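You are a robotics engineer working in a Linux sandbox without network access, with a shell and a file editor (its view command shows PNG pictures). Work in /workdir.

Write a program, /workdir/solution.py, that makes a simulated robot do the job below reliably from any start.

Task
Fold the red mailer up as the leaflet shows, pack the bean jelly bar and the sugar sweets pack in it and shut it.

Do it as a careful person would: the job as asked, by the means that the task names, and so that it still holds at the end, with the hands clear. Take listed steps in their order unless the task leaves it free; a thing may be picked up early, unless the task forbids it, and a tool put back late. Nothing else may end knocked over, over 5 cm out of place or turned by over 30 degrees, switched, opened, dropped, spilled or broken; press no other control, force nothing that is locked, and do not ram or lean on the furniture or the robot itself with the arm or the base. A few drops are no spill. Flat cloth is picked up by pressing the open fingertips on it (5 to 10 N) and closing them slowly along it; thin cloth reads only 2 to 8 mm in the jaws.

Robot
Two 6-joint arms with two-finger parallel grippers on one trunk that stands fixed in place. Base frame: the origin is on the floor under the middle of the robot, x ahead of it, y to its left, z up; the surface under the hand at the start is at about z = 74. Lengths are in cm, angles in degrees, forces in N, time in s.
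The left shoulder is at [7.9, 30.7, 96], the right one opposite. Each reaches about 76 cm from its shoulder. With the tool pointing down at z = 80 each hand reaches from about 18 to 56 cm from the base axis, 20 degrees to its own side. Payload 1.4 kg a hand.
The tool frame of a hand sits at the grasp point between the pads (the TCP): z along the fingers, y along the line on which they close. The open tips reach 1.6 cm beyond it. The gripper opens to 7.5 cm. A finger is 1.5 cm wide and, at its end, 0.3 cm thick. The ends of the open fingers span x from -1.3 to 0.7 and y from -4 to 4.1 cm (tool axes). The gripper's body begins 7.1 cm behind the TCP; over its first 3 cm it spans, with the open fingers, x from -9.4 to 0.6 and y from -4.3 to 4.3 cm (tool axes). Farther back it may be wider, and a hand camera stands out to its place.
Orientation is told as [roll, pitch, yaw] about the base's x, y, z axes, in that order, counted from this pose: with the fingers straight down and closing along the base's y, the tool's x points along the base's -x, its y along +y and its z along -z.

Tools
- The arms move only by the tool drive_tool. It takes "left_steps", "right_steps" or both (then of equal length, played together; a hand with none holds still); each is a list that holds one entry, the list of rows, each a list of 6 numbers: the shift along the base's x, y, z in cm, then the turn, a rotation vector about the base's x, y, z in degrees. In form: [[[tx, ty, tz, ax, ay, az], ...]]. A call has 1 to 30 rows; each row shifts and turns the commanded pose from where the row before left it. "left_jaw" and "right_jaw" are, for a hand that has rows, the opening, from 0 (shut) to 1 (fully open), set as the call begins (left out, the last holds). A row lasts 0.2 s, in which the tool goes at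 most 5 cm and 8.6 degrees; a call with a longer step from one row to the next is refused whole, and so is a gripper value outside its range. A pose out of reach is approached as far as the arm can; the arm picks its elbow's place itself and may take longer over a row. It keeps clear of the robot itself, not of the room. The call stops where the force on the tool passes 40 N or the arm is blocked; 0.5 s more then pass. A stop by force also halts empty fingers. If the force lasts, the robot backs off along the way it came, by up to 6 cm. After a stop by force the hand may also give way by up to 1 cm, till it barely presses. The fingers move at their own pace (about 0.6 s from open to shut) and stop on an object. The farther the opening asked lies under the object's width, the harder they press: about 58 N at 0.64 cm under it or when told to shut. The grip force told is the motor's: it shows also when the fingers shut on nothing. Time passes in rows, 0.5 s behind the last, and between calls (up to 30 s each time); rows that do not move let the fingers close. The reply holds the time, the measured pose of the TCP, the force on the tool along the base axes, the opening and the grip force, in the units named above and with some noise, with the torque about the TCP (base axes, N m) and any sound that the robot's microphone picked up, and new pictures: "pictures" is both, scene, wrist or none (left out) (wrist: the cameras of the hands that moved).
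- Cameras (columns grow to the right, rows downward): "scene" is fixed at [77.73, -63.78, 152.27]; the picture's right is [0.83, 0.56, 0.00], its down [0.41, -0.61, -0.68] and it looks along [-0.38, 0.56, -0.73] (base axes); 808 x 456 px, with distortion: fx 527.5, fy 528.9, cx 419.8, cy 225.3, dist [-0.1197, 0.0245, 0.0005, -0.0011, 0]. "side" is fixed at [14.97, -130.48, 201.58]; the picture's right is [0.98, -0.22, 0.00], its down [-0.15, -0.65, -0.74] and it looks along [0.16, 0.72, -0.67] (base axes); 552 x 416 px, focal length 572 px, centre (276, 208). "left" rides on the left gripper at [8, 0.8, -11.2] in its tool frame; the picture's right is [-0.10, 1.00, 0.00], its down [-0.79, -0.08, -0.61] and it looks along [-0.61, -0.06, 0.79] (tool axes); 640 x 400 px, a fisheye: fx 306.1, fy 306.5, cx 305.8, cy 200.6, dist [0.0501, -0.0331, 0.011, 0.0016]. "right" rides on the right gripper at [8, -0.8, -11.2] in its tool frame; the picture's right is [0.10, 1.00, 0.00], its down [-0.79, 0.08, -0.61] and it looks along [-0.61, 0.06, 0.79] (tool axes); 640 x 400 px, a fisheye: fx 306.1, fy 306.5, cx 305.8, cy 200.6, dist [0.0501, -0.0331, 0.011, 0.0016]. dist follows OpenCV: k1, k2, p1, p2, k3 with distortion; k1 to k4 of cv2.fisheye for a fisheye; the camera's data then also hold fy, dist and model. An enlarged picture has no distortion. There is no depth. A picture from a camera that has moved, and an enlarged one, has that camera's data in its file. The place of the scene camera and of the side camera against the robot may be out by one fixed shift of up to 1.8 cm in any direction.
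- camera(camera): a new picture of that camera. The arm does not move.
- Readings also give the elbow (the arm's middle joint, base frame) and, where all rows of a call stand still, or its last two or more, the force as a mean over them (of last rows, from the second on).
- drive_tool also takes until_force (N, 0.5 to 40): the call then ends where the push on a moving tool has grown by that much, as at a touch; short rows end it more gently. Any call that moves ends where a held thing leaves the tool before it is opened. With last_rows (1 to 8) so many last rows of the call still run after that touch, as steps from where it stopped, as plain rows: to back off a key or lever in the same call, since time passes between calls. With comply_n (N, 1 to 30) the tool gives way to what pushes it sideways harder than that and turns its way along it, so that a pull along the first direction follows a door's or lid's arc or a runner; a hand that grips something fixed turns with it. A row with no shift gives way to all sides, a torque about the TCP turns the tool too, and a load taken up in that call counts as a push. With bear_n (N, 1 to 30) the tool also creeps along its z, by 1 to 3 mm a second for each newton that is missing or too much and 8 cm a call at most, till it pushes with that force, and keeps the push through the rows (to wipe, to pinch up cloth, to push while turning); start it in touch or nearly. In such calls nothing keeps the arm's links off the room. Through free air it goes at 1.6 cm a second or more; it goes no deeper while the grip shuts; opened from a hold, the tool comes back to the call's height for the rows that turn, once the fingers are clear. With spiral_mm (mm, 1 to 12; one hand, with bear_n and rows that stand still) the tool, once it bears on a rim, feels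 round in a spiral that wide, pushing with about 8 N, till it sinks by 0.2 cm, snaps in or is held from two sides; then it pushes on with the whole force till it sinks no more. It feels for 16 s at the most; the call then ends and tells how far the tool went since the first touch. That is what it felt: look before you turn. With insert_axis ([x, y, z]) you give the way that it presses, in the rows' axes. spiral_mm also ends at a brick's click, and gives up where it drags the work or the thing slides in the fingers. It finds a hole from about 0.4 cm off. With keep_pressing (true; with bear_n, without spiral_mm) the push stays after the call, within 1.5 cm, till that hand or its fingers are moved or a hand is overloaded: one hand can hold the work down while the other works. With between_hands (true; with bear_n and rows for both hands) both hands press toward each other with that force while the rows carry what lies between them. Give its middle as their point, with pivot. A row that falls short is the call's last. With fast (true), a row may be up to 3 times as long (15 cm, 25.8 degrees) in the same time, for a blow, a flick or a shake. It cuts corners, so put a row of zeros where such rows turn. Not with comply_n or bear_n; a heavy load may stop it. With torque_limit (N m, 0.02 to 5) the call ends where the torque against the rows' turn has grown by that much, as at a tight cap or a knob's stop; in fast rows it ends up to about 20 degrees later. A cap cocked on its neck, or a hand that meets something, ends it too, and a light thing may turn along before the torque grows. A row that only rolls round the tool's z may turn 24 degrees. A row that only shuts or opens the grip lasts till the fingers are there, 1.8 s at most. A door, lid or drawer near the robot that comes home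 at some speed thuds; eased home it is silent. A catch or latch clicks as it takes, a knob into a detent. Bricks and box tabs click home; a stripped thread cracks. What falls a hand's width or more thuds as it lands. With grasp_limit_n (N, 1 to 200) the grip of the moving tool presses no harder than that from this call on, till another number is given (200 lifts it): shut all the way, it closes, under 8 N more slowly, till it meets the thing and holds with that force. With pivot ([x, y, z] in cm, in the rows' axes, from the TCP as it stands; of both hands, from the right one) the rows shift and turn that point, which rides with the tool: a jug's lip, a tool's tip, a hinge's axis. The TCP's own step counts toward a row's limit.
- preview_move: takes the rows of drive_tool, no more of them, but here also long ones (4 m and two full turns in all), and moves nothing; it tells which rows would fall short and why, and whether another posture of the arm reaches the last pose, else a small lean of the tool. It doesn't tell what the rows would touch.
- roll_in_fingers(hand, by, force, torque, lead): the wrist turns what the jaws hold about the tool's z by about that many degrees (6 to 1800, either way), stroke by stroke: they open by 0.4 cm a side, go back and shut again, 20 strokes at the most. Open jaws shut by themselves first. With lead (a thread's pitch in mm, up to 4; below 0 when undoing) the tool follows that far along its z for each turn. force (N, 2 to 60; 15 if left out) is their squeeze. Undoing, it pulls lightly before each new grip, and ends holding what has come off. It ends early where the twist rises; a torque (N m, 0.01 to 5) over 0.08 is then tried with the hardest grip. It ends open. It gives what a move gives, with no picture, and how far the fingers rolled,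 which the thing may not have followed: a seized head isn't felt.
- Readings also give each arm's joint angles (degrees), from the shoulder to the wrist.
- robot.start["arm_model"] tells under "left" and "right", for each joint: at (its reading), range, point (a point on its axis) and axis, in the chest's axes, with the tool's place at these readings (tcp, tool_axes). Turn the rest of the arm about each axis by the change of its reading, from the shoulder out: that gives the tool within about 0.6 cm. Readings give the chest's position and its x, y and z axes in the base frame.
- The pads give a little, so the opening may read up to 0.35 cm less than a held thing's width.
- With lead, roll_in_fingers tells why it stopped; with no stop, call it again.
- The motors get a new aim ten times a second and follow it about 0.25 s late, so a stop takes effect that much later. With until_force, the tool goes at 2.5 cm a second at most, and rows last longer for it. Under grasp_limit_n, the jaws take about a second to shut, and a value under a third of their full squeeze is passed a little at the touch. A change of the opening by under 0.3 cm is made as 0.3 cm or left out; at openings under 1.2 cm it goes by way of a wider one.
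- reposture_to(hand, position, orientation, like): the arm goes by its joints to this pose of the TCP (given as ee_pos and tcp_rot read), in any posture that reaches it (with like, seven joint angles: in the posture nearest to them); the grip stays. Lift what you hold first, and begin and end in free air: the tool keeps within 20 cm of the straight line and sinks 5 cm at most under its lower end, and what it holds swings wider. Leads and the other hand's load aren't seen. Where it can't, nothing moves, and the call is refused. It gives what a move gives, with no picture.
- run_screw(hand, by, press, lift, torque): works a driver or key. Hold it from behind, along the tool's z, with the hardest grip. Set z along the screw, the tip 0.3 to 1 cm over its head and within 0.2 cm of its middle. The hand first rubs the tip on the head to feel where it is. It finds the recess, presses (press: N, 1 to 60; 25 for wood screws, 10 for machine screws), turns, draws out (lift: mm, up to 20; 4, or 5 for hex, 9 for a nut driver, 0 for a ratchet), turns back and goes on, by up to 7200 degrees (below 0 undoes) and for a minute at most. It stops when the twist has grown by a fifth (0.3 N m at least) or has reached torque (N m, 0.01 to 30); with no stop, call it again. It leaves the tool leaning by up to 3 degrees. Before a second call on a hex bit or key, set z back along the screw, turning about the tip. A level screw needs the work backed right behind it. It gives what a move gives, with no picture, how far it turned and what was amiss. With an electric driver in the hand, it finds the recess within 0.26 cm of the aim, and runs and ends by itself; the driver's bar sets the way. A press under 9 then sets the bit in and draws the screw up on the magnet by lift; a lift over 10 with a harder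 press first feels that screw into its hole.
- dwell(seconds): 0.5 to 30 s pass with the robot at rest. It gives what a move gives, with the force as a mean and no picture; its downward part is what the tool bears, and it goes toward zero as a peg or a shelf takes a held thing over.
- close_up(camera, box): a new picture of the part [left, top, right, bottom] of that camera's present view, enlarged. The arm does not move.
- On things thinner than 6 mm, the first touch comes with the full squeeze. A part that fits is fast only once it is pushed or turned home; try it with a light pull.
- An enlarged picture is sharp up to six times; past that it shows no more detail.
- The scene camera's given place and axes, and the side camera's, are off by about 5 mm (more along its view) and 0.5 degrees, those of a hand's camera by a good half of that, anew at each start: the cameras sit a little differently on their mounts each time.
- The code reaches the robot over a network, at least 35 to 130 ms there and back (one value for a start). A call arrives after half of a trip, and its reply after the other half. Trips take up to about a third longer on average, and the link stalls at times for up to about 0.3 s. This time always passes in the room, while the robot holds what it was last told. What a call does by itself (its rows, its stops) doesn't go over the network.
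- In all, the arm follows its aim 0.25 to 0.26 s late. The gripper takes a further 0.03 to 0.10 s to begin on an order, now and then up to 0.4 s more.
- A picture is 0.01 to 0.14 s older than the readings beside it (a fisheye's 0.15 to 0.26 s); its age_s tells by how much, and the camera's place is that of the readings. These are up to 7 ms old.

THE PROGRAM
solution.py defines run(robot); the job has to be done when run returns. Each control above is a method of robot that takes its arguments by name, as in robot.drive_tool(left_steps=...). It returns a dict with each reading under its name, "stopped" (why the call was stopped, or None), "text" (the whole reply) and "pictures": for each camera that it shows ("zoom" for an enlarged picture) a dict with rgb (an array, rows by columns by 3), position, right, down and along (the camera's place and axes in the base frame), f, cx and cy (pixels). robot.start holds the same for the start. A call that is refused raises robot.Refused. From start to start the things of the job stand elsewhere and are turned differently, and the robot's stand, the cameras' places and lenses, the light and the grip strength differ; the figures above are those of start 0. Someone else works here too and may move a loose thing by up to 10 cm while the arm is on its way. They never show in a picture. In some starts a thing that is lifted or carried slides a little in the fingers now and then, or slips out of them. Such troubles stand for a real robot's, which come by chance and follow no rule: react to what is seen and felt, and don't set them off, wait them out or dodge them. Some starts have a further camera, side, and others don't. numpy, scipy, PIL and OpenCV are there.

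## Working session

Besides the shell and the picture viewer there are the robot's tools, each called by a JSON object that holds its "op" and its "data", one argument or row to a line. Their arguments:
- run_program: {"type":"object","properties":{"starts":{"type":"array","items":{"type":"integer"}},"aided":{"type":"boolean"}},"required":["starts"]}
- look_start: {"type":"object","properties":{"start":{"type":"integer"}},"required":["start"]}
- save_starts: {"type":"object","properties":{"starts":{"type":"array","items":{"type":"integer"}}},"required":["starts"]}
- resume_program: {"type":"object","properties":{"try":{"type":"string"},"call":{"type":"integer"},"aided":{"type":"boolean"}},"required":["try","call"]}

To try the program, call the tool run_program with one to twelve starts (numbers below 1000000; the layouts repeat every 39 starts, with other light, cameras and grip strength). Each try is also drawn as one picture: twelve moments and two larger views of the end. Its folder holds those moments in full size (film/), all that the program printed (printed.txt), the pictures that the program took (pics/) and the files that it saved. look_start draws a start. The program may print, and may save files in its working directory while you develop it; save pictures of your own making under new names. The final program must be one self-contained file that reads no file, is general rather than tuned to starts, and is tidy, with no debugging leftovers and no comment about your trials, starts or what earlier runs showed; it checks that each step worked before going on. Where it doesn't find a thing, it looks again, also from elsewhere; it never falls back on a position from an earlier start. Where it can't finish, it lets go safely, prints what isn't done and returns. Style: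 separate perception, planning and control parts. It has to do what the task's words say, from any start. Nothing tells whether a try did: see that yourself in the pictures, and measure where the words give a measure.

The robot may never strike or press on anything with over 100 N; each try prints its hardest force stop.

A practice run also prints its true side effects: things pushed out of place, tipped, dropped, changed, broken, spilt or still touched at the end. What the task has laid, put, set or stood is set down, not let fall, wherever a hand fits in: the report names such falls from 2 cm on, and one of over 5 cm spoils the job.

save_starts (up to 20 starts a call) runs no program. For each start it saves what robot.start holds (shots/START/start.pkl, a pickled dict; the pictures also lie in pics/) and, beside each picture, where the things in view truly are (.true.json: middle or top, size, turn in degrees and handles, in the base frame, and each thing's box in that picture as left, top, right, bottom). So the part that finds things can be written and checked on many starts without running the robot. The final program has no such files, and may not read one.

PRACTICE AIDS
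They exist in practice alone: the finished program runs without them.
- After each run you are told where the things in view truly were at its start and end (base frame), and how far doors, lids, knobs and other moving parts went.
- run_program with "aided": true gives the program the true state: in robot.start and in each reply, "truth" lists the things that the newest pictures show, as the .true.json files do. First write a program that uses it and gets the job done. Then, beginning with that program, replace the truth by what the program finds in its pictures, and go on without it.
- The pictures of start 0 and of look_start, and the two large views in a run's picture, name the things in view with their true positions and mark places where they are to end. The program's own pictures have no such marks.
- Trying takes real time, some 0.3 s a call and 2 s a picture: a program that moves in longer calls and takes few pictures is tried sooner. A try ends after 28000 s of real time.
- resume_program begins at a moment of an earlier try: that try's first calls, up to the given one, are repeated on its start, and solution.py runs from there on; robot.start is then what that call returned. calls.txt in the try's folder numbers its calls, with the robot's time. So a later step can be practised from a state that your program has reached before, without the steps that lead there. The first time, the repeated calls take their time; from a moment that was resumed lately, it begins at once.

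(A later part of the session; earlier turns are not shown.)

```bash
cd /workdir/dev; cat c_model.py z_hook.py lib.py v.sh mk.sh
```

```text
# ----------------------------------------------------------------------------
# The mailer. Its frame lies on the table: origin under the middle of the floor
# panel, x to its right, y to its back (the lid). Outlines are those of the flat
# blank. The floor and the back wall both turn up from the crease between them.
# ----------------------------------------------------------------------------
TABLE, CARD = 74.0, 0.25
HALF_WIDTH, HALF_DEPTH, WALL = 10.83, 6.65, 6.31
EAR_X, RIM_X, INNER_X, INNER_END = 10.5, 17.13, 17.81, 24.0
LID_Y, TUCK_Y, TUCK_END, WING_X = 12.96, 25.9, 31.7, 9.7


class Panel:
    def __init__(self, name, parent, point, axis, outline):
        self.name, self.parent = name, parent
        self.point = vec(point[0], point[1], CARD / 2)
        self.axis = vec(axis[0], axis[1], 0.0)
        outline = np.array(outline, float)
        following = np.roll(outline, -1, 0)
        if np.sum(outline[:, 0] * following[:, 1] - outline[:, 1] * following[:, 0]) < 0:
            outline = outline[::-1]
        self.outline = outline


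def build_panels():
    def both(half):
        return half + [(-x, y) for x, y in half[::-1]]

    front = [(EAR_X, -HALF_DEPTH), (EAR_X, -LID_Y), (1.05, -LID_Y), (0.95, -12.4), (0.5, -11.98)]
    tuck = [(9.2, TUCK_Y), (9.2, 29.8), (9.0, 30.55), (8.5, 31.15), (7.85, 31.55), (7.1, TUCK_END)]
    panels = [
        Panel("floor", None, (0, HALF_DEPTH), (-1, 0), both([(HALF_WIDTH, -HALF_DEPTH), (HALF_WIDTH, HALF_DEPTH)])),
        Panel("front", "floor", (0, -HALF_DEPTH), (-1, 0), both(front)),
        Panel("back", None, (0, HALF_DEPTH), (1, 0), both([(EAR_X, HALF_DEPTH), (EAR_X, LID_Y)])),
        Panel("lid", "back", (0, LID_Y), (1, 0), both([(WING_X, LID_Y), (WING_X, TUCK_Y)])),
        Panel("tuck", "lid", (0, TUCK_Y), (1, 0), both(tuck)),
    ]
    ear = [(EAR_X, 6.95), (16.3, 6.95), (16.65, 7.4), (16.65, 11.15), (14.2, 12.5), (EAR_X, 12.75)]
    wing = [(WING_X, 13.15), (11.3, 13.8), (12.45, 14.75), (13.45, 15.95), (14.6, 17.85), (15.05, 18.9),
            (15.05, 23.45), (WING_X, 25.35)]

    def strip(x0, y0, x1, y1):
        return [(x0, -y0), (x1, -y1), (x1, y1), (x0, y0)]

    for s, tag in ((1, "R"), (-1, "L")):
        for name, parent, hinge, outline in (
                ("front_ear", "front", EAR_X, [(x, -y) for x, y in ear]),
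                ("back_ear", "back", EAR_X, ear),
                ("outer", "floor", HALF_WIDTH, strip(HALF_WIDTH, 6.75, RIM_X, 6.75)),
                ("rim", "outer" + tag, RIM_X, strip(RIM_X, 6.35, INNER_X, 6.33)),
                ("inner", "rim" + tag, INNER_X, strip(INNER_X, 6.33, INNER_END, 6.05)),
                ("wing", "lid", WING_X, wing)):
            panels.append(Panel(name + tag, parent, (s * hinge, 0), (0, -s), [(s * x, y) for x, y in outline]))
    return {panel.name: panel for panel in panels}


PANELS = build_panels()
NAMES = list(PANELS)
OUTLINE = np.vstack([np.column_stack([p.outline, np.zeros(len(p.outline))]) for p in PANELS.values()])


def panel_frames(pose, angles):
    """For each panel, the motion that takes its points of the flat blank to where they are now."""
    frames = {}
    for name, panel in PANELS.items():
        frames[name] = frames.get(panel.parent, pose) @ turn_about(panel.point, panel.axis * angles.get(name, 0.0))
    return frames


def on_table(x, y, facing):
    """The mailer's pose at a place, with its lid towards a heading."""
    return flat_pose(x, y, TABLE, facing - 90.0)


def nudged(pose, x, y, yaw):
    return frame(rotvec(EZ * yaw) @ pose[:3, :3], pose[:3, 3] + (x, y, 0.0))


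# ----------------------------------------------------------------------------
# The things to pack. A frame lies under the middle of each, x along it. Their
# prints are sketched as patches (x0, y0, x1, y1) and discs (x, y, radius).
# ----------------------------------------------------------------------------
class Item:
    def __init__(self, name, size, sketch):
        self.name, self.size, self.sketch = name, vec(*size), sketch

    def outline(self, pose):
        return apply(pose, [(x, y, 0.0) * self.size / 2 for x in (-1.0, -0.5, 0.0, 0.5, 1.0) for y in (-1.0, 1.0)])


BAR = Item("bean jelly bar", (14.0, 4.5, 1.9), [
    ((-7.0, -2.25, 7.0, 1.55), (112, 78, 138)), ((-7.0, 1.55, 7.0, 2.25), (218, 214, 221)),
    ((-5.4, -0.7, 1.2, 1.5), (172, 150, 184)), ((-6.3, -1.85, 2.1, -1.1), (148, 120, 166)),
    ((4.65, -0.3, 1.6), (190, 172, 196)), ((4.65, -0.3, 1.15), (76, 33, 35))])
PACK = Item("sugar sweets pack", (11.0, 5.2, 1.8), [
    ((-5.5, -2.6, 5.5, 1.85), (228, 218, 198)), ((-5.5, 1.85, 5.5, 2.6), (225, 225, 222)),
    ((-1.65, -0.75, 4.75, 1.35), (140, 126, 106)), ((-1.65, -1.9, 4.85, -1.3), (190, 176, 152)),
    ((-3.7, -0.3, 1.1), (221, 145, 161))])


# dev-only hooks
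import pickle, os, sys, time, traceback
LOG = open('log.txt', 'a')
OPT = dict(override=True, resume=None, until=None, keep=True)
def log(*a):
    def f(x):
        if isinstance(x, np.ndarray): return np.round(x, 1).tolist()
        if isinstance(x, (float, np.floating)): return round(float(x), 2)
        if isinstance(x, dict): return ' '.join(f'{k}={f(v)}' for k, v in x.items())
        if isinstance(x, (list, tuple)): return [f(v) for v in x]
        return x
    print(*[f(x) for x in a], file=LOG, flush=True)
TRUE_NAMES = {'inner wall': 'inner', 'front ear': 'front_ear', 'back ear': 'back_ear', 'wall top': 'rim', 'outer wall': 'outer', 'front wall': 'front', 'back wall': 'back', 'lid': 'lid', 'lid wing': 'wing', 'tuck flap': 'tuck'}
def short(n):
    w = n.split()[2:]; tag = {'left': 'L', 'right': 'R'}.get(w[0], '')
    return TRUE_NAMES[' '.join(w[1:] if tag else w)] + tag
def caller(depth=2, n=3):
    f = sys._getframe(depth); w = []
    while f:
        if f.f_code.co_name not in ('<lambda>', 'persist', 'call', 'send', 'move', 'wrapped', 'hooked_look', '<dictcomp>', '<listcomp>') and isinstance(f.f_locals.get('self'), Crew): w.append(f'{f.f_code.co_name}:{f.f_lineno}')
        f = f.f_back
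    return '<'.join(w[:n])
class Spy:
    def __init__(self, robot):
        self.r = robot; self.start = robot.start; self.Refused = robot.Refused; self.n = 0; self.T = {}; self.fresh = {}; self.last = robot.start; self.note(robot.start); self.calls = open('where.txt', 'a')
    def note(self, r):
        for t in r.get('truth', []) or []:
            if r.get('pictures') or t['name'] not in self.T: self.T[t['name']] = t; self.fresh[t['name']] = self.n
    def __getattr__(self, name):
        def call(**kw):
            r = getattr(self.r, name)(**kw); self.n += 1; self.note(r)
            if 'left_ee_pos' in r: self.last = r
            L = self.last; m = [s for s in SIDES if s + '_steps' in kw]
            print(self.n, round(L['t'], 1), name, kw.get('camera', ''), caller(), *[f"{s[0]}{len(kw[s + '_steps'][0])} p{np.round(L[s + '_ee_pos'], 1).tolist()} F{np.round(L[s + '_ft_force']).astype(int).tolist()} g{L[s + '_finger_gap']}" for s in m], file=self.calls, flush=True)
            for line in r.get('text', '').split('\n'):
                if line.strip() and not line.startswith(('t:', 'left_', 'right_', 'chest', 'truth', 'stops so far')) and name not in ('camera', 'close_up', 'preview_move') and 'joints allow' not in line: log(f'  [{self.n}] !', line[:200], caller(n=2))
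            return r
        return call
    def since(self, n): return {k: t for k, t in self.T.items() if self.fresh[k] > n}
PIVOT_Y = {'back_ear': 9.86, 'front_ear': -9.86, 'wing': 19.35}
def true_state(T, est):
    """true pose (or None), angles seen, and the floor's roll, in the estimate's terms"""
    raw = {short(n): t['now'] for n, t in T.items() if 'now' in t and n.startswith('red mailer')}
    A = {**est.angles, 'back': est.angles['back'] + est.angles['floor'], **raw, 'floor': 0.0}
    F = panel_frames(np.eye(4), A); P, Q = [], []
    for n, t in T.items():
        if 'now' in t and n.startswith('red mailer'):
            p = PANELS[short(n)]
            if all(k in raw or k == 'floor' for k in lineage(p.name)[:-1]) and (p.parent in (None, 'floor') or len(raw) < 8):
                c = p.point + EY * PIVOT_Y.get(p.name[:-1], 0)
                for d in (-5, 5): P.append(apply(F[p.name], c + d * p.axis)); Q.append(vec(*t['pivot']) + d * vec(*t['axis']))
    if len(P) < 4: return None, {k: v for k, v in raw.items() if k != 'back'}, 0.0
    P, Q = np.array(P), np.array(Q); R = Rotation.align_vectors(Q - Q.mean(0), P - P.mean(0))[0].as_matrix()
    M = frame(R, Q.mean(0) - R @ P.mean(0)); yaw = heading(R[:, 0]); L = rotvec(-EZ * yaw) @ R
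    raw['floor'] = float(np.degrees(np.arctan2(-L[2, 1], L[1, 1])))
    if 'back' in raw: raw['back'] -= raw['floor']
    crease = apply(M, PANELS['back'].point); o = crease - rotvec(EZ * yaw) @ PANELS['back'].point
    return flat_pose(o[0], o[1], TABLE, yaw), raw, (float(np.degrees(np.arcsin(R[2, 0]))), o[2] - TABLE)
def where(P): return np.array([P[0, 3], P[1, 3], wrap(heading(P[:3, 0]) + 90)])
_View = View.__init__
def _view_init(self, camera, data, reply):
    _View(self, camera, data, reply); self.raw = (camera, data, reply)
View.__init__ = _view_init
def packed_view(v):
    c, d, r = v.raw
    return c, {**d, 'rgb': cv2.imencode('.png', np.ascontiguousarray(d['rgb']), [cv2.IMWRITE_PNG_COMPRESSION, 1])[1]}, {a: b for a, b in r.items() if a not in ('pictures', 'text', 'truth')}
def snapshot(est): return dict(tune=est.tune.copy(), pose=est.pose.copy(), angles=dict(est.angles), cov=est.cov.copy())
STAT = {}
_fit, _misfit = Estimate.fit, Silhouettes.misfit
def _hfit(self, *a, **k):
    STAT['match'] = r = _fit(self, *a, **k); return r
def _hmis(self):
    STAT['mis'] = r = _misfit(self); return r
Estimate.fit, Silhouettes.misfit = _hfit, _hmis
def hook_eyes(name):
    inner = getattr(Eyes, name)
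    def hooked_look(self, *a, **k):
        R, est = self.robot, self.estimate
        if getattr(self, 'inside', 0):
            log('    (lost)', STAT); return inner(self, *a, **k)
        n0, prior, t0 = R.n, snapshot(est), time.process_time(); self.got = []; self.inside = 1; STAT.clear()
        try: return inner(self, *a, **k)
        finally:
            self.inside = 0; cpu = time.process_time() - t0; T = R.since(n0)
            P, A, roll = true_state(T, est); told = self.__dict__.setdefault('told', {})
            if OPT['keep']: pickle.dump(dict(kind=name, args=a, kw=k, prior=prior, post=snapshot(est), locked=set(self.locked), views=[packed_view(v) for v in self.got], truth=T, at=caller(1)), open(f'L{R.n:04d}.pkl', 'wb'))
            off = where(est.pose) - where(P) if P is not None else np.zeros(3); off[2] = wrap(off[2])
            shown = {}
            for key, v in est.angles.items():
                if key in A and abs(v - A[key]) > 3.0: shown[key] = f'{v:.0f}(T{A[key]:.0f})'; told[key] = v
                elif abs(v - told.get(key, 0)) > 3.0: shown[key] = f'{v:.0f}' + '?' * (key not in A and bool(T)); told[key] = v
            bad = np.linalg.norm(off[:2]) > 2.0 or abs(off[2]) > 5 or any(abs(est.angles[key] - v) > 14 for key, v in A.items())
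            if name != 'tune' or bad or a[0] == 'right' and getattr(self, 'tn', 0) % 6 == 0:
                log(f"[{R.n}] {R.last['t']:.0f}s {caller(1, 2)}", where(est.pose), 'off', off if P is not None else '-', shown, f"m{STAT.get('match', 0):.2f}/{STAT.get('mis', 0):.2f} {cpu:.0f}s", *(['roll', roll] if P is not None and (abs(roll[0]) > 2 or abs(roll[1]) > .5) else []), 'BAD' * int(bad))
            if name == 'tune' and a[0] == 'right': self.tn = getattr(self, 'tn', 0) + 1
            if bad and OPT['override'] and name != 'tune':
                est.tune, est.cov = prior['tune'], prior['cov']; est.expect(2.0, **A)
                if P is not None: est.expect_at(P, .6, 1.5)
    setattr(Eyes, name, hooked_look)
for _n in ('look', 'search', 'tune'): hook_eyes(_n)
for _n in ('view', 'enlarged'):
    def _wrap(inner):
        def wrapped(self, *a, **k):
            v = inner(self, *a, **k); self.__dict__.setdefault('got', []).append(v); del self.got[:-8]; return v
        return wrapped
    setattr(Eyes, _n, _wrap(getattr(Eyes, _n)))
_find_item = find_item
def find_item(item, estimate, view, centre, reach, level=TABLE):
    likeness, pose = _find_item(item, estimate, view, centre, reach); t = SPY.T.get(item.name)
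    if OPT['keep']: pickle.dump(dict(item=item.name, prior=snapshot(estimate), views=[packed_view(view)], centre=centre, reach=reach, level=level, truth=t), open(f'I{SPY.n:04d}.pkl', 'wb'))
    log(f'  [{SPY.n}] {item.name[:4]} {view.camera} {likeness:.2f}', np.array([*pose[:2, 3], heading(pose[:3, 0])]), *(['true', t['centre'], t['yaw'], t['tilt'], 'old' * (SPY.fresh[item.name] < SPY.n)] if t else []))
    return likeness, pose
_mishap = Mishap.__init__
def _hmishap(self, *a):
    _mishap(self, *a); log(f'  [{SPY.n}] MISHAP', *a, caller(1))
Mishap.__init__ = _hmishap
def save_job(job, tag):
    H, E = job.hands, job.eyes
    pickle.dump(dict(est=snapshot(job.estimate), hands={k: v for k, v in H.__dict__.items() if k not in ('robot', 'estimate', 'reply')}, n=SPY.n, T=SPY.T, fresh=SPY.fresh, last={a: b for a, b in H.reply.items() if a not in ('pictures', 'truth')},
                     fixed={c: {**p.__dict__, 'rgb': None} for c, p in E.fixed.items()}, places={i.name: p for i, p in E.places.items()}, locked=E.locked, eyes={k: v for k, v in E.__dict__.items() if k not in ('robot', 'estimate', 'hands', 'fixed', 'places', 'got')},
                     job={k: v for k, v in job.__dict__.items() if k not in ('estimate', 'hands', 'eyes', 'holding')}, holding=job.holding and (job.holding[0], job.holding[1].__name__), tag=tag), open(f'S{SPY.n:04d}.pkl', 'wb'))
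def load_job(job, path):
    S = pickle.load(open(path, 'rb')); job.estimate.__dict__.update(S['est']); job.hands.__dict__.update(S['hands']); job.hands.reply = SPY.last = S['last']
    SPY.n, SPY.T, SPY.fresh = S['n'], S['T'], S['fresh']; job.__dict__.update(S['job']); job.eyes.__dict__.update(S['eyes'])
    job.holding = S['holding'] and (S['holding'][0], globals()[S['holding'][1]])
    job.eyes.fixed = {}
    for c, d in S['fixed'].items(): p = Picture.__new__(Picture); p.__dict__.update(d); job.eyes.fixed[c] = p
    job.eyes.places = {i: S['places'][i.name] for i in (BAR, PACK) if i.name in S['places']}
_persist = Crew.persist
class Enough(BaseException): pass
def _hpersist(self, what, act, done, *a, **k):
    if OPT['resume']:
        if not what.startswith(OPT['resume'][1]): return
        load_job(self, OPT['resume'][0]); OPT['resume'] = None; RESUMED.append(1)
    if OPT['until'] and what.startswith(OPT['until']): save_job(self, what); log(f'== [{SPY.n}] until', what); raise Enough
    def logged(count):
        save_job(self, what); log(f'== [{SPY.n}] {what} #{count}'); act(count)
    return _persist(self, what, logged, done, *a, **k)
Crew.persist = _hpersist
RESUMED = []
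for _n in ('survey', 'locate', 'free_hands', 'park', 'line_up'):
    def _skip(inner):
        def wrapped(self, *a, **k):
            if not OPT['resume']: return inner(self, *a, **k)
        return wrapped
    setattr(Job, _n, _skip(getattr(Job, _n)))
_run = run
def run(robot):
    global SPY
    SPY = Spy(robot); t0 = time.time()
    if OPT['resume']: SPY.start = {**robot.start, 'pictures': robot.start.get('pictures') or {}}
    try: _run(SPY)
    except Enough: pass
    except Exception: log(traceback.format_exc()); print('CRASH')
    log('END', SPY.n, 'calls', SPY.last['t'], 's; real', round(time.time() - t0), 'cpu', round(time.process_time()))
def peek(job, tag, side=None, goal=None, cams=('scene', 'side', 'right', 'left'), box=None):
    n0 = SPY.n
    for c in cams:
        if c in job.eyes.fixed: job.eyes.enlarged(c)
        elif c in SIDES: job.eyes.view(c)
    P, A, roll = true_state(SPY.since(n0), job.estimate); told = job.__dict__.setdefault('peeked', {})
    ch = {k: round(v) for k, v in A.items() if abs(v - told.get(k, 0)) > 1.5}; told.update({k: A[k] for k in ch}); M = job.pose[:3, :3]
    log(f'[{SPY.n}] {tag}', where(P) if P is not None else '-', ch, *(['miss', job.hands.miss(side, goal) @ M, 'F', vec(*SPY.last[side + '_ft_force']) @ M, 'plan', goal.force @ M] if side else []))
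OPT['peek'] = (); OPT['cams'] = ('scene', 'side')
_move = Hands.move
def _hmove(self, routes, *a, **k):
    _move(self, routes, *a, **k); f = sys._getframe(1)
    while f and not isinstance(f.f_locals.get('self'), Crew): f = f.f_back
    if f and f.f_code.co_name in OPT['peek']:
        side = list(routes)[-1]; r = routes[side]; goal = r[-1] if isinstance(r, list) else r; job = f.f_locals['self']
        tip = apply(inverse(job.pose) @ self.pose(side), goal.point)
        peek(job, f'{f.f_code.co_name}:{f.f_lineno} g{self.gap(side)} at{np.round(tip, 1).tolist()}', side, goal, [side if c == 'own' else c for c in OPT['cams']])
Hands.move = _hmove
import glob,json,pickle,sys,time,os
from PIL import Image
for _f in 'a_base b_kin c_model d_shape e_track f_plan g_hands h_eyes'.split(): exec(compile(open(f'/workdir/dev/{_f}.py').read(),_f,'exec'))
np.set_printoptions(suppress=True,linewidth=200,precision=2)
def truth_of(s):
    T={}
    for f in glob.glob(f'/workdir/shots/{s}/pics/*.true.json'):
        for t in json.load(open(f))['things']: T[t['name']]=t
    return T
def rundir(n):
    a,b=str(n).split('.');return f'/workdir/runs/{int(a):03d}_start{b}'
def load(n,name):
    S=pickle.load(open(f'{rundir(n)}/{name}.pkl','rb'))
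    if 'views' in S: S['views']=[View(c,{**d,'rgb':cv2.imdecode(d['rgb'],1)},r) for c,d,r in S['views']]
    return S
def est_of(snap):
    e=Estimate();e.__dict__.update({k:(dict(v) if k=='angles' else v.copy()) for k,v in snap.items()});return e
def draw(view,est,scale=1.0,wire=True):
    im=cv2.resize(view.rgb,None,fx=scale,fy=scale,interpolation=cv2.INTER_CUBIC);eye=est.eye(view);F=est.frames()
    px=lambda u:tuple(int(v) for v in np.clip(np.round(((u+.5)*scale-.5)*16),-1e6,1e6))
    if wire:
        pts=placed(F,MARK_PANEL,MARK_POINT)[0];ok=(pts-eye[:3,3])@eye[:3,2]>1
        for u in view.project(pts[ok],eye): cv2.circle(im,px(u),8,(255,255,0),-1,cv2.LINE_AA,4)
    e=Edges(view,eye,F,est.screening_balls(view));o=e.search(np.full(len(e.points),3.0))
    for u,d in zip(e.pixels,o): cv2.circle(im,px(u),20,(0,255,0) if abs(d)<1.5 else (0,120,255),-1,cv2.LINE_AA,4)
    return im
def sheet(ims,cols,w=None,name='/workdir/tmp/a.png'):
    w=w or ims[0].shape[1]; ims=[cv2.resize(i,(w,int(i.shape[0]*w/i.shape[1])),interpolation=cv2.INTER_AREA) for i in ims];h=max(i.shape[0] for i in ims)
    M=np.zeros((h*((len(ims)+cols-1)//cols),w*cols,3),np.uint8)
    for k,i in enumerate(ims): M[(k//cols)*h:(k//cols)*h+i.shape[0],(k%cols)*w:(k%cols+1)*w]=i
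    Image.fromarray(M).save(name)
#!/bin/bash
# v.sh run from to : compact log
sed -n "/$2/,/$3/p" /workdir/runs/$1/log.txt | sed -E 's/roll_side:/r/g; s/come_to:[0-9]*<//; s/<logged:[0-9]*//; s/ plan \[.*//; s/ \[3[0-9.]*, [-0-9.]*, [-0-9.]*\]//; s/, /,/g; s/_ear/E/g; s/front/f/g; s/back/b/g; s/outer/o/g; s/inner/i/g; s/ off \[-?0\.[0-5],-?0\.[0-5],-?[01]\.[0-9]\]//; s/ m0\.[6-9][0-9]\/0\.[01][0-9] [0-9]s//; s/ [0-9]+s / /' | cut -c1-${4:-170}
#!/bin/bash
# mk.sh [final | "python lines"]
cd /workdir/dev; F="a_base.py b_kin.py c_model.py d_shape.py e_track.py f_plan.py g_hands.py h_eyes.py i_job.py"
if [ "$1" = final ]; then cat $F > ../solution.py; else cat $F z_hook.py > ../solution.py; echo "$1" >> ../solution.py; fi
python3 -m py_compile ../solution.py
```

```bash
cd /workdir/dev; sed -n 308,331p i_job.py; cat b_kin.py d_shape.py
```

```text
        route, start = [], self.pose
        if self.angle("floor") > 20.0:
            route, start = lowering_route(self.pose, side, self.angle("floor"), self.angle("front")), LOWERING_POSE
        hands.move({side: route + sliding_route(start, BENDING_POSE, side, 90.0, 1.0)}, 1.3, hold=1)
        self.estimate.expect_at(BENDING_POSE, 1.5, 4.0)
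        self.expect(side, 0.1, floor=0.0)
        self.expect(side, 8.0, front=85.0, back=61.0, lid=8.0)
        self.eyes.locked.add("floor")
        hands.move({side: [front_grip(BENDING_POSE, side, -1.0, a, 1.0) for a in (105.0, 120.0, 132.0, 143.0)]},
                   1.2, hold=3)
        hands.dwell(120)
        hands.move({side: [front_grip(BENDING_POSE, side, 0.0, a, strain(a, 85.0)) for a in (125.0, 110.0, 95.0)]}, 1.5)
        self.slide_home(side, BENDING_POSE, 88.0)

    def slide_home(self, side, start, front):
        route = sliding_route(start, TRAY_POSE, side, front, 0.15) + [front_grip(TRAY_POSE, side, 0.0, front)]
        self.hands.move({side: route}, 1.5, hold=2)
        self.estimate.expect_at(TRAY_POSE, 1.0, 3.0)
        self.leave(side, 3.0)
        self.eyes.look(*SIDES)

    def recentre(self):
        """Take the mailer back to its place by its front wall, if it has wandered."""
        shift, turn = pose_error(self.pose, TRAY_POSE)


# ----------------------------------------------------------------------------
# The arms: kinematics and shape
# ----------------------------------------------------------------------------
MIRROR = {"left": 1.0, "right": -1.0}
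ARM_ROOT = {"left": vec(6.0, 30.0, 96.0), "right": vec(6.0, -30.0, 96.0)}
SHOULDER_OUT, UPPER_ARM, FOREARM, FOREARM_BEND = 2.0, 26.4, 25.22, 13.76
WRIST_LINK, HAND_LENGTH, HAND_CRANK = 7.4, 16.63, 4.4
JOINT_RANGE = np.array([[-148, 173], [-88, 118], [2, 175], [-88, 88], [2, 178], [-118, 118]], float)


def read_joints(reply, side):
    return np.delete(np.array(reply[side + "_joint angles"], float), 2)


def forward(side, q):
    """Tool pose and the points shoulder, elbow, end of forearm and wrist for six joint angles."""
    s = MIRROR[side]
    out = vec(cosd(q[0]), -s * sind(q[0]), 0.0)
    across = np.cross(EZ, out)

    def leaning(angle):
        return sind(angle) * out + cosd(angle) * EZ

    shoulder = ARM_ROOT[side] + SHOULDER_OUT * out
    elbow = shoulder + UPPER_ARM * leaning(q[1])
    knuckle = elbow + FOREARM * leaning(q[1] + q[2] - FOREARM_BEND)
    pitch = q[1] + q[2] + q[3]
    wrist = knuckle + WRIST_LINK * leaning(pitch)
    z = cosd(q[4] - 90) * leaning(pitch) + s * sind(q[4] - 90) * across
    x = rotvec(-s * q[5] * z) @ leaning(pitch + 90)
    tool = frame(np.column_stack([x, np.cross(z, x), z]), wrist + HAND_LENGTH * z + HAND_CRANK * x)
    return tool, np.array([shoulder, elbow, knuckle, wrist])


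def backward(side, tool):
    """Joint angles for a tool pose, and how many degrees they stay inside their ranges (below 0: out of reach)."""
    s = MIRROR[side]
    x, z = tool[:3, 0], tool[:3, 2]
    w = tool[:3, 3] - HAND_LENGTH * z - HAND_CRANK * x - ARM_ROOT[side]
    azimuth = np.arctan2(w[1], w[0])
    out = vec(np.cos(azimuth), np.sin(azimuth), 0.0)
    across = vec(-out[1], out[0], 0.0)
    pitch = np.arctan2(z @ out, z[2]) % (2 * np.pi)
    swing = np.degrees(np.arcsin(np.clip(s * (z @ across), -1, 1)))
    r = np.hypot(w[0], w[1]) - SHOULDER_OUT - WRIST_LINK * np.sin(pitch)
    h = w[2] - WRIST_LINK * np.cos(pitch)
    span = np.hypot(r, h)
    c = (span ** 2 - UPPER_ARM ** 2 - FOREARM ** 2) / (2 * UPPER_ARM * FOREARM)
    bend = np.arccos(np.clip(c, -1, 1))
    lean = np.arctan2(r, h) - np.arctan2(FOREARM * np.sin(bend), UPPER_ARM + FOREARM * np.cos(bend))
    back = np.cos(pitch) * out - np.sin(pitch) * EZ
    roll = np.degrees(np.arctan2(-s * (x @ np.cross(z, back)), x @ back))
    q2, q3 = np.degrees(lean), np.degrees(bend) + FOREARM_BEND
    q = vec(-s * np.degrees(azimuth), q2, q3, np.degrees(pitch) - q2 - q3, 90 + swing, roll)
    slack = min(np.min(q - JOINT_RANGE[:, 0]), np.min(JOINT_RANGE[:, 1] - q),
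                5.0 * (UPPER_ARM + FOREARM - 0.3 - span))
    return q, float(slack)


def jacobian(side, q):
    """Shift (cm) and turn (radians) of the tool for each radian of each joint."""
    tool = forward(side, q)[0]
    columns = []
    for step in np.eye(6) * 0.01:
        moved = forward(side, q + step)[0]
        spin = moved[:3, :3] @ tool[:3, :3].T
        columns.append(np.r_[moved[:3, 3] - tool[:3, 3], spin[2, 1], spin[0, 2], spin[1, 0]])
    return np.array(columns).T / np.radians(0.01)


JOINT_STIFFNESS = vec(80.0, 80.0, 80.0, 10.0, 10.0, 10.0)
TIP = vec(0.0, 0.0, 1.6)


def joint_lead(side, q, force, point=TIP, moment=(0.0, 0.0, 0.0)):
    """Degrees by which the aim of the soft joints must lead for a point of the tool to give a force and a moment."""
    arm = forward(side, q)[0][:3, :3] @ point
    torque = jacobian(side, q).T @ np.r_[force, np.cross(arm, force) + moment] / 100.0
    return np.degrees(torque / JOINT_STIFFNESS)


# ----------------------------------------------------------------------------
# Shapes for keeping clear: the arms as balls (x, y, z, radius), the card as flat panels
# ----------------------------------------------------------------------------
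FINGER_BALLS = np.array([
    [0.0, 0.15, 1.1, 0.55], [-0.1, 0.25, 0.0, 0.65], [-1.3, 0.25, -0.2, 0.6], [-0.1, 0.45, -1.5, 0.7],
    [-1.4, 0.45, -1.6, 0.7], [-2.7, 0.45, -1.7, 0.7], [-0.3, 0.7, -3.2, 0.9], [-2.2, 0.7, -3.3, 0.9],
    [-4.0, 0.7, -3.4, 0.9], [-0.6, 1.1, -5.2, 1.2], [-3.0, 1.1, -5.2, 1.2], [-5.5, 1.1, -5.2, 1.2],
    [-8.2, 1.1, -6.2, 1.2]])
BODY_BALLS = np.array(
    [[x, y, -8.0, 1.5] for x in (-0.8, -3.2, -5.6, -8.0) for y in (-2.9, 0.0, 2.9)]
    + [[-4.4, 0.0, z, 3.1] for z in (-11.0, -14.0, -17.0, -19.0)]
    + [[x, 0.0, -12.0, 1.4] for x in (0.0, 2.0, 4.0, 6.0)] + [[8.6, 0.0, -12.0, 2.4]])
FINGERS = slice(0, 2 * len(FINGER_BALLS))
HAND = slice(0, 2 * len(FINGER_BALLS) + len(BODY_BALLS))
BEAM = vec(-8.0, -43.5, 80.0), vec(15.0, 43.5, 86.0)
MAST = np.array([[0.0, 0.0, z, 3.5] for z in range(87, 135, 3)])


def robot_balls(side, tool, gap):
    """The balls of a hand and its arm: fingers, gripper, wrist, forearm, upper arm."""
    fingers = np.vstack([(FINGER_BALLS + [0, gap / 2, 0, 0]) * [1, s, 1, 1] for s in (1, -1)])
    hand = np.vstack([fingers, BODY_BALLS])
    hand[:, :3] = apply(tool, hand[:, :3])
    shoulder, elbow, knuckle, wrist = forward(side, backward(side, tool)[0])[1]
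    motor = unit(np.cross(np.cross(EZ, wrist - ARM_ROOT[side]), knuckle - wrist))
    arm = [[*(wrist + motor * d), 3.4] for d in (3.0, 6.0)] + [[*(knuckle + motor * 4.0), 4.0]]
    for a, b, count, radius in ((wrist, knuckle, 2, 3.6), (knuckle, elbow, 7, 4.2), (elbow, shoulder, 6, 4.8)):
        arm += [[*(a + (b - a) * k / count), radius] for k in range(count)]
    return np.vstack([hand, arm])


def ball_gap(a, b):
    d = np.linalg.norm(a[:, None, :3] - b[None, :, :3], axis=2)
    return float(np.min(d - a[:, None, 3] - b[None, :, 3]))


def box_gap(balls, low, high):
    outside = np.maximum(np.maximum(low - balls[:, :3], balls[:, :3] - high), 0.0)
    return float(np.min(np.linalg.norm(outside, axis=1) - balls[:, 3]))


def trunk_gap(balls):
    """Room between a hand with its wrist and the robot's own beam and mast."""
    near = balls[:HAND.stop + 6]
    return min(box_gap(near, *BEAM) - 1.0, ball_gap(near, MAST))


def panel_borders(outline):
    """Half planes (nx, ny, offset) that bound a panel."""
    hull = cv2.convexHull(outline.astype(np.float32)).reshape(-1, 2).astype(float)
    along = np.roll(hull, -1, 0) - hull
    normals = np.column_stack([along[:, 1], -along[:, 0]]) / np.linalg.norm(along, axis=1)[:, None]
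    normals *= np.sign(np.sum(normals * (hull - hull.mean(0)), axis=1))[:, None]
    return np.column_stack([normals, np.sum(normals * hull, axis=1)])


BORDERS = {name: panel_borders(panel.outline) for name, panel in PANELS.items()}


def beyond_panel(name, flat):
    """How far points of the blank's plane lie outside a panel (below 0: inside)."""
    border = BORDERS[name]
    return np.max(flat[..., :2] @ border[:, :2].T - border[:, 2], axis=-1)


def card_gap(balls, frames, names):
    least = np.inf
    for name in names:
        local = apply(inverse(frames[name]), balls[:, :3])
        d = np.hypot(np.maximum(beyond_panel(name, local), 0.0), local[:, 2] - CARD / 2)
        least = min(least, float(np.min(d - balls[:, 3])) - CARD / 2)
    return least


def cast_on_card(eye, rays, frames):
    """For each ray the number of the first panel that it meets (-1: none) and the distance."""
    first, reach = np.full(len(rays), -1), np.full(len(rays), np.inf)
    for k, name in enumerate(PANELS):
        back = inverse(frames[name])
        origin, local = apply(back, eye), rays @ back[:3, :3].T
        t = (CARD / 2 - origin[2]) / np.where(np.abs(local[:, 2]) < 1e-6, 1e-6, local[:, 2])
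        hit = (t > 0) & (t < reach) & (beyond_panel(name, origin + local * t[:, None]) < 0)
        first[hit], reach[hit] = k, t[hit]
    return first, reach


def hidden_by_robot(eye, rays, reach, balls, margin):
    """Which rays pass through an arm, the mast or the beam before they have gone their reach."""
    balls = np.vstack([balls, MAST])
    towards = balls[:, :3] - eye
    t = rays @ towards.T
    miss = np.sum(towards ** 2, axis=1) - t ** 2
    hidden = np.any((miss < (balls[:, 3] + margin) ** 2) & (t > 0) & (t < reach[:, None] + balls[:, 3]), axis=1)
    steps = np.where(np.abs(rays) < 1e-9, 1e-9, rays)
    a, b = (BEAM[0] - margin - eye) / steps, (BEAM[1] + margin - eye) / steps
    enter, leave = np.minimum(a, b).max(1), np.maximum(a, b).min(1)
    return hidden | ((enter < leave) & (enter > 0) & (enter < reach))
```

View /workdir/start0/pics/000_scene.png

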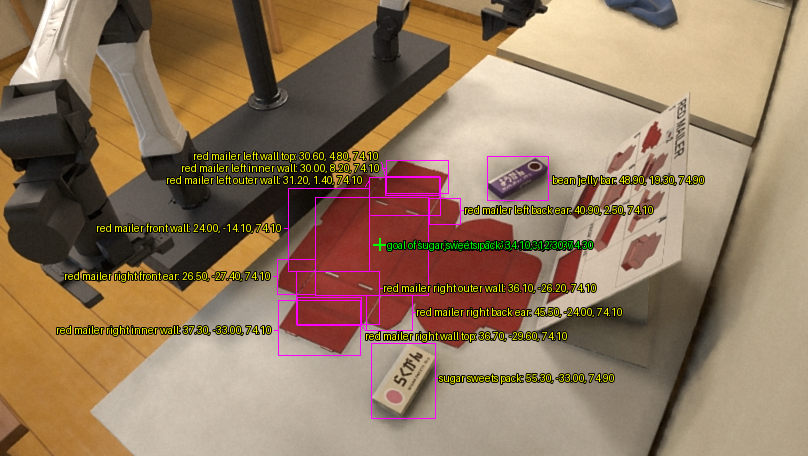

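```bash
cd /workdir; dev/v.sh 080_start9 'lock the right' 'lay the bean' 200; echo; dev/v.sh 080_start13 'lock the right' 'END' 200 | head -50
```

```text
== [311] lock the right side #0
== [311] raise the right side #0
[315] lift_side:1964 off [-0.6,-0.1,0.2] f=78(T74) fER=73(T80) bER=80(T77) 
[326] lift_side:1973 f=78(T74) fER=72(T80) bER=81(T77) rimR=10 
[338] lift_side:1987 off [-0.6,-0.3,-0.1] f=79(T74) fER=68(T80) bER=81(T77) oR=52 
[342] straighten:1935 f=79(T74) lid=8 fER=68(T80) bER=81(T77) bEL=78(T75) 
[349] straighten:1935 f=78(T84) fER=68(T82) bER=83(T77) bEL=78(T75) BAD
[362] clampEs:1993 f=83 b=82 fER=82 bER=77? 
[373] r2034 f=89(T84) oR=48 fEL=89 bEL=89 
[378] r2037 g7.49 at[9.8,-1.0,11.5] fER=90 f=84 oR=89 rimR=12 iR=4 bER=89 fEL=89 bEL=90 floor=0 miss [0.4,0.0,-0.3] F [2.0,0.5,-2.4]
[380] r2038 g0.22 at[-10.9,-0.1,0.4] f=87 miss [-0.0,0.9,0.6] F [-0.8,-3.1,23.4]
[382] r2040 g7.49 at[9.5,-1.2,10.7] rimR=14 miss [0.5,0.2,-0.2] F [0.5,1.3,-2.0]
[384] r2040 g7.49 at[7.3,-1.6,8.7] rimR=46 iR=14 miss [0.3,0.6,0.2] F [4.1,-2.1,1.8]
[386] r2040 g7.49 at[6.8,-1.7,6.9] rimR=74 miss [0.3,0.7,0.4] F [3.5,-0.6,3.3]
[388] r2040 g5.69 at[7.0,-1.7,5.6] rimR=94 miss [0.1,0.7,0.5] F [4.6,-3.9,4.3]
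[390] r2040 g3.78 at[7.4,-1.6,4.8] rimR=98 iR=24 miss [0.2,0.6,0.4] F [2.5,-2.6,4.7]
[392] r2043 g3.42 at[9.3,-1.2,3.9] iR=36 miss [-0.0,0.9,0.5] F [1.9,-3.4,3.7]
[394] r2043 g3.42 at[9.3,-0.9,3.0] iR=45 miss [0.0,0.6,0.2] F [0.0,-0.2,5.0]
[396] r2043 g3.42 at[9.2,-0.5,1.6] iR=54 b=86 miss [0.0,0.2,-0.1] F [-0.1,-1.3,3.6]
[398] r2043 g3.42 at[9.2,-0.3,1.0] iR=57 miss [0.1,0.0,-0.4] F [1.0,-2.6,3.9]
[400] r2046 g1.04 at[10.2,-0.3,1.0] rimR=72 iR=108 miss [-0.2,0.0,-0.5] F [0.9,-0.1,-0.9]
[402] r2047 g0.86 at[10.4,-0.2,1.0]  miss [0.1,-0.1,-0.4] F [-2.6,1.8,1.0]
  [405] ! heard: click,click seat_tabs:2058<r2050
[418] seat_tabs:2071<r2050 b=90? fER=90 bER=90? oR=89 rimR=91(T86) iR=88(T93) 
== [418] lock the left side #0
== [418] raise the left side #0
[427] press:1687 f=87(T91) rimR=91(T86) iR=88(T93) fEL=90(T79) bEL=89(T75) BAD
[435] lift_side:1964 rimR=86 iR=93 fEL=79? bEL=75? 
[446] lift_side:1973 rimL=13 
[460] lift_side:1987 fEL=79(T85) oL=45? rimL=19(T12) 
[468] hold_side_wall:2005 fEL=79(T85) 
[477] r2034 f=84(T88) fEL=79(T85) rimL=18(T12) 
[482] r2037 g7.49 at[-9.3,-1.0,11.1] rimR=86 iR=94 oL=90 rimL=16 iL=4 miss [-0.2,0.0,-0.1] F [-0.5,0.0,-1.7]
[484] r2038 g0.86 at[11.0,-0.8,2.1]  miss [-0.2,0.7,0.6] F [1.5,-1.2,20.3]
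[486] r2040 g7.49 at[-9.0,-1.1,10.7] rimL=20 iL=6 miss [-0.5,0.1,-0.4] F [-2.0,0.9,-1.2]
[488] r2040 g7.49 at[-6.9,-1.4,8.8] rimL=48 iL=14 miss [-0.7,0.4,0.1] F [-3.6,-2.1,3.1]
[490] r2040 g7.49 at[-6.4,-1.4,7.0] rimL=73 miss [-0.7,0.4,0.3] F [-1.6,-0.6,3.7]
[492] r2040 g5.69 at[-7.1,-1.5,5.8] oL=84 rimL=91 iL=18 miss [-0.0,0.5,0.3] F [-3.3,-2.9,5.5]
[494] r2040 g3.78 at[-7.5,-1.5,4.9] oL=88 iL=32 miss [-0.2,0.5,0.4] F [-1.1,-0.9,4.2]
[496] r2043 g3.42 at[-9.4,-1.2,3.9] rimL=98 iL=39 miss [0.1,0.9,0.5] F [-1.2,-3.6,5.7]
[498] r2043 g3.42 at[-9.3,-1.0,2.8] iL=49 miss [0.1,0.7,0.4] F [1.3,-1.5,4.3]
[500] r2043 g3.42 at[-9.3,-0.6,1.4] iL=56 miss [0.0,0.3,0.1] F [-0.2,-2.7,3.0]
[502] r2043 g3.42 at[-9.2,-0.2,0.7] iL=58 miss [-0.0,-0.1,-0.2] F [-0.1,-1.7,3.7]
[504] r2046 g0.86 at[-10.2,-0.2,0.7] oL=90 rimL=71 iL=109 miss [0.3,-0.1,-0.1] F [-2.5,-1.6,0.6]
[506] r2047 g0.86 at[-10.4,-0.1,0.7]  miss [-0.1,-0.2,-0.1] F [1.7,1.4,-0.7]
  [512] ! left hand out of reach,approached as far as the arm can: row 1 (row 1: the arm can't take that pose from this posture; short by 0.0 cm and 3.0 degrees) seat_tabs:2056<r2050
  [512] MISHAP out of reach seat_tabs:2056<r2050<fold_side:2076
[527] _hpersist:2394<fold_sides:2080 f=88? fEL=80(T90) bEL=79(T90) oL=91 rimL=77 iL=37(T101) BAD
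== [527] lay the bean jelly bar in #0

== [344] lock the right side #0
== [344] raise the right side #0
[348] lift_side:1964  
[361] lift_side:1973  
== [364] raise the right side #1
[368] lift_side:1964 fER=76(T79) 
[381] lift_side:1973 fER=75(T79) rimR=12(T8) 
[395] lift_side:1987 fER=75(T79) oR=54 
[399] straighten:1935 fER=72(T79) rimR=9 iR=-2(T1) 
[407] straighten:1935 f=86 fER=72(T82) iR=-2(T1) 
[418] clampEs:1993 b=81 fER=72(T82) iR=-2(T1) fEL=76 
[428] r2034 b=85 fER=72(T82) oR=49 fEL=89 bEL=91 
[433] r2037 g7.49 at[10.1,-1.1,11.3] fER=90 oR=90 rimR=11 iR=2 bER=90 fEL=89 bEL=89 floor=0 miss [0.1,0.1,-0.1] F [0.7,-0.5,-2.2]
[435] r2038 g0.26 at[-11.0,0.2,0.3] f=90 wingR=-4 miss [0.2,0.5,0.7] F [-0.6,-2.1,21.2]
[437] r2040 g7.49 at[9.9,-0.9,10.6] rimR=13 iR=4 miss [0.1,-0.1,-0.1] F [2.9,-0.3,-2.1]
[439] r2040 g7.49 at[7.6,-1.2,8.6] rimR=28 iR=35 miss [-0.0,0.2,0.3] F [5.3,-4.5,3.8]
[441] r2040 g7.46 at[7.3,-1.3,7.0] iR=66 miss [-0.2,0.3,0.3] F [5.6,-3.4,5.8]
[443] r2040 g5.68 at[7.0,-1.3,5.6] iR=87 miss [0.2,0.3,0.5] F [2.4,-1.3,2.9]
[445] r2040 g3.8 at[7.3,-1.6,4.4] iR=104 miss [0.3,0.6,0.8] F [0.2,-0.3,3.5]
[447] r2043 g3.4 at[9.5,-1.5,3.2] rimR=26 iR=119 wingR=-5 miss [-0.3,1.2,1.2] F [0.8,-2.6,2.2]
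[449] r2043 g3.4 at[9.5,-1.3,2.2] iR=126 b=91 miss [-0.3,1.0,1.0] F [0.2,-2.3,2.1]
[451] r2043 g3.4 at[9.5,-1.0,0.8] rimR=24 iR=128 miss [-0.2,0.7,0.7] F [0.4,-0.5,1.9]
[453] r2043 g3.4 at[9.5,-0.7,0.3]  miss [-0.2,0.4,0.2] F [1.6,-2.5,3.0]
[455] r2046 g1.68 at[10.2,-0.6,0.4] rimR=41 miss [-0.3,0.3,0.2] F [0.7,-1.5,2.6]
[457] r2047 g0.89 at[10.7,-0.6,0.4] rimR=55 iR=124 miss [-0.2,0.3,0.2] F [-0.8,-2.0,2.8]
[478] seat_tabs:2071<r2050 b=89 fER=91 bER=90? oR=89 rimR=91(T42) iR=88 bEL=92(T89) BAD
== [478] lock the right side #1
[482] r2034 f=89 rimR=42 iR=90(T87) wingR=-4 bEL=89 
[487] r2037 g7.49 at[11.2,-0.6,4.3] rimR=37 iR=84 miss [-0.2,-0.0,0.2] F [5.9,0.3,-0.7]
[489] r2038 g0.26 at[-10.9,0.3,0.3]  miss [0.2,0.5,0.7] F [-0.2,-0.9,21.8]
[491] r2040 g5.21 at[10.9,-0.5,4.3] rimR=34 miss [0.0,-0.1,0.1] F [5.4,0.2,-0.7]
[493] r2040 g3.66 at[10.7,-0.4,4.4] rimR=36 iR=94 miss [0.2,-0.2,0.0] F [5.9,-2.1,0.9]
[495] r2043 g3.27 at[9.6,-1.4,3.1] rimR=44 iR=106 miss [-0.4,1.1,1.3] F [1.2,-1.0,1.5]
[497] r2043 g3.27 at[9.6,-1.5,2.1] iR=109 miss [-0.3,1.2,1.1] F [0.1,-0.3,2.4]
[499] r2043 g3.27 at[9.5,-1.1,0.8] iR=111 miss [-0.2,0.8,0.7] F [-0.2,0.0,2.2]
[501] r2043 g3.27 at[9.5,-0.9,0.4]  miss [-0.2,0.6,0.2] F [1.5,-0.4,3.6]
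[503] r2046 g0.86 at[10.6,-0.7,0.4] rimR=56 iR=123 miss [-0.7,0.4,0.1] F [-0.8,0.5,1.0]
[505] r2047 g0.82 at[10.7,-0.7,0.4] rimR=58 miss [-0.2,0.4,0.1] F [-1.5,0.7,0.0]
[526] seat_tabs:2071<r2050 oR=53 rimR=60(T35) iR=46(T76) BAD
== [526] lock the right side #2
[530] r2034 rimR=34 iR=76 
[535] r2037 g7.49 at[11.2,-0.7,4.3] rimR=29 iR=75 miss [-0.1,0.1,0.1] F [7.5,-0.0,-0.8]
[537] r2038 g0.26 at[-10.9,0.2,0.3]  miss [0.4,0.4,0.7] F [-0.7,0.2,20.9]
[539] r2040 g5.21 at[10.9,-0.5,4.4]  miss [0.0,-0.1,0.0] F [6.6,-0.7,-1.1]
  [540] ! stopped in row 4 (right hand): the held thing left the tool; the commanded pose is now the measured one r2040<fold_side:2076
  [541] MISHAP stopped in row 4 (right hand): the held thing left the tool; the commanded pose is now the measured one r2040<fold_side:2076
[557] _hpersist:2394<fold_sides:2080 b=79? fER=89(T83) bER=90(T81) rimR=55(T33) iR=54(T76) wingR=0 fEL=89(T76) bEL=79(T75) BAD
== [557] lock the right side #3
[561] clampEs:1993 f=84 fER=83 bER=81? rimR=34? iR=76 fEL=76 
[572] r2034 b=84 oR=50 fEL=89 bEL=90 
```

```bash
cd /workdir; dev/v.sh 080_start0 'bend the back' 'lock the right' 200; ls runs | tail -20; ls runs/080_start13/*.pkl | grep S0
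```

```text
== [75] bend the b crease #0
== [75] turn the blank #0
[80] drag:1827  
[89] drag:1839  
== [89] turn the blank #1
[94] drag:1827  
[103] drag:1839  
== [103] turn the blank #2
[108] drag:1827  
[117] drag:1839  
== [117] turn the blank #3
[122] drag:1827  
[131] drag:1839  
[144] tune_arms:1729<line_up:1845  
[155] press:1687  
[163] raise_floor:1860  
[168] raise_floor:1863 g7.48 at[2.7,-12.6,-0.0]  miss [-0.1,-0.3,0.0] F [-0.1,-9.1,5.7]
[170] raise_floor:1864 g7.48 at[2.6,-9.7,10.6] f=6 floor=30 miss [0.0,-0.1,0.1] F [0.9,-8.0,0.2]
[172] raise_floor:1865 g7.42 at[2.3,-14.7,5.5] f=1 floor=5 miss [0.3,-0.0,-0.1] F [1.4,3.3,-0.6]
[176] raise_floor:1868 floor=5 
[181] raise_floor:1872 g7.45 at[1.8,-10.5,0.1] floor=7 miss [0.8,0.6,0.6] F [-0.9,-1.8,0.2]
[184] raise_floor:1874 g7.42 at[2.2,14.4,13.4] f=3 floor=121 miss [0.4,0.7,1.4] F [-2.9,-5.6,0.2]
[189] raise_floor:1877 g7.42 at[2.3,21.1,8.5] bER=-4 b=-19 lid=19 floor=157 miss [0.3,0.6,0.2] F [-2.3,-6.0,2.4]
[194] raise_floor:1879 g7.42 at[2.3,3.8,16.3] bER=0 b=0 lid=7 floor=80 miss [0.3,-0.0,0.0] F [3.7,5.5,0.6]
[201] raise_floor:1882 off [0.6,0.1,0.3] floor=79 lid=5 
== [201] bend the f crease #0
[206] grip_card:1692 f=5(T2) 
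[226] slide_home:1907<raise_f:1900 floor=0 f=85? b=62? 
== [226] fold the left f ear in #0
[230] press:1687 off [0.6,0.3,0.2]  
[238] fold:1702 off [0.7,0.1,0.1]  
[257] fold:1711<foldE:1946 off [0.7,0.2,0.3] f=83(T76) fER=-3 fEL=73 
== [257] fold the left b ear in #0
[261] straighten:1935 f=79 
[268] fold:1702 b=82 
[285] fold:1711<foldE:1946 b=79(T72) bEL=78(T74) m0.55/0.03 1s 
== [285] fold the right f ear in #0
[293] press:1687 b=73 
[299] fold:1702  
[316] fold:1711<foldE:1946 off [0.6,0.1,0.2] fER=78 
== [316] fold the right b ear in #0
[320] fold:1702 b=67(T72) lid=12? 
[339] fold:1711<foldE:1946 off [0.6,-0.1,0.1] b=64 lid=7? bER=78 
== [339] lock the right side #0
071_start0
071_start11
071_start12
071_start28
071_start35
071_start5
072_start0
073_start5
074_start5
075_start5
076_start5
077_start5
078_start5
079_start5
080_start0
080_start13
080_start20
080_start27
080_start35
080_start9
runs/080_start13/S0034.pkl
runs/080_start13/S0047.pkl
runs/080_start13/S0061.pkl
runs/080_start13/S0075.pkl
runs/080_start13/S0089.pkl
runs/080_start13/S0103.pkl
runs/080_start13/S0115.pkl
runs/080_start13/S0199.pkl
runs/080_start13/S0222.pkl
runs/080_start13/S0253.pkl
runs/080_start13/S0286.pkl
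runs/080_start13/S0321.pkl
runs/080_start13/S0344.pkl
runs/080_start13/S0364.pkl
runs/080_start13/S0478.pkl
runs/080_start13/S0526.pkl
runs/080_start13/S0557.pkl
```

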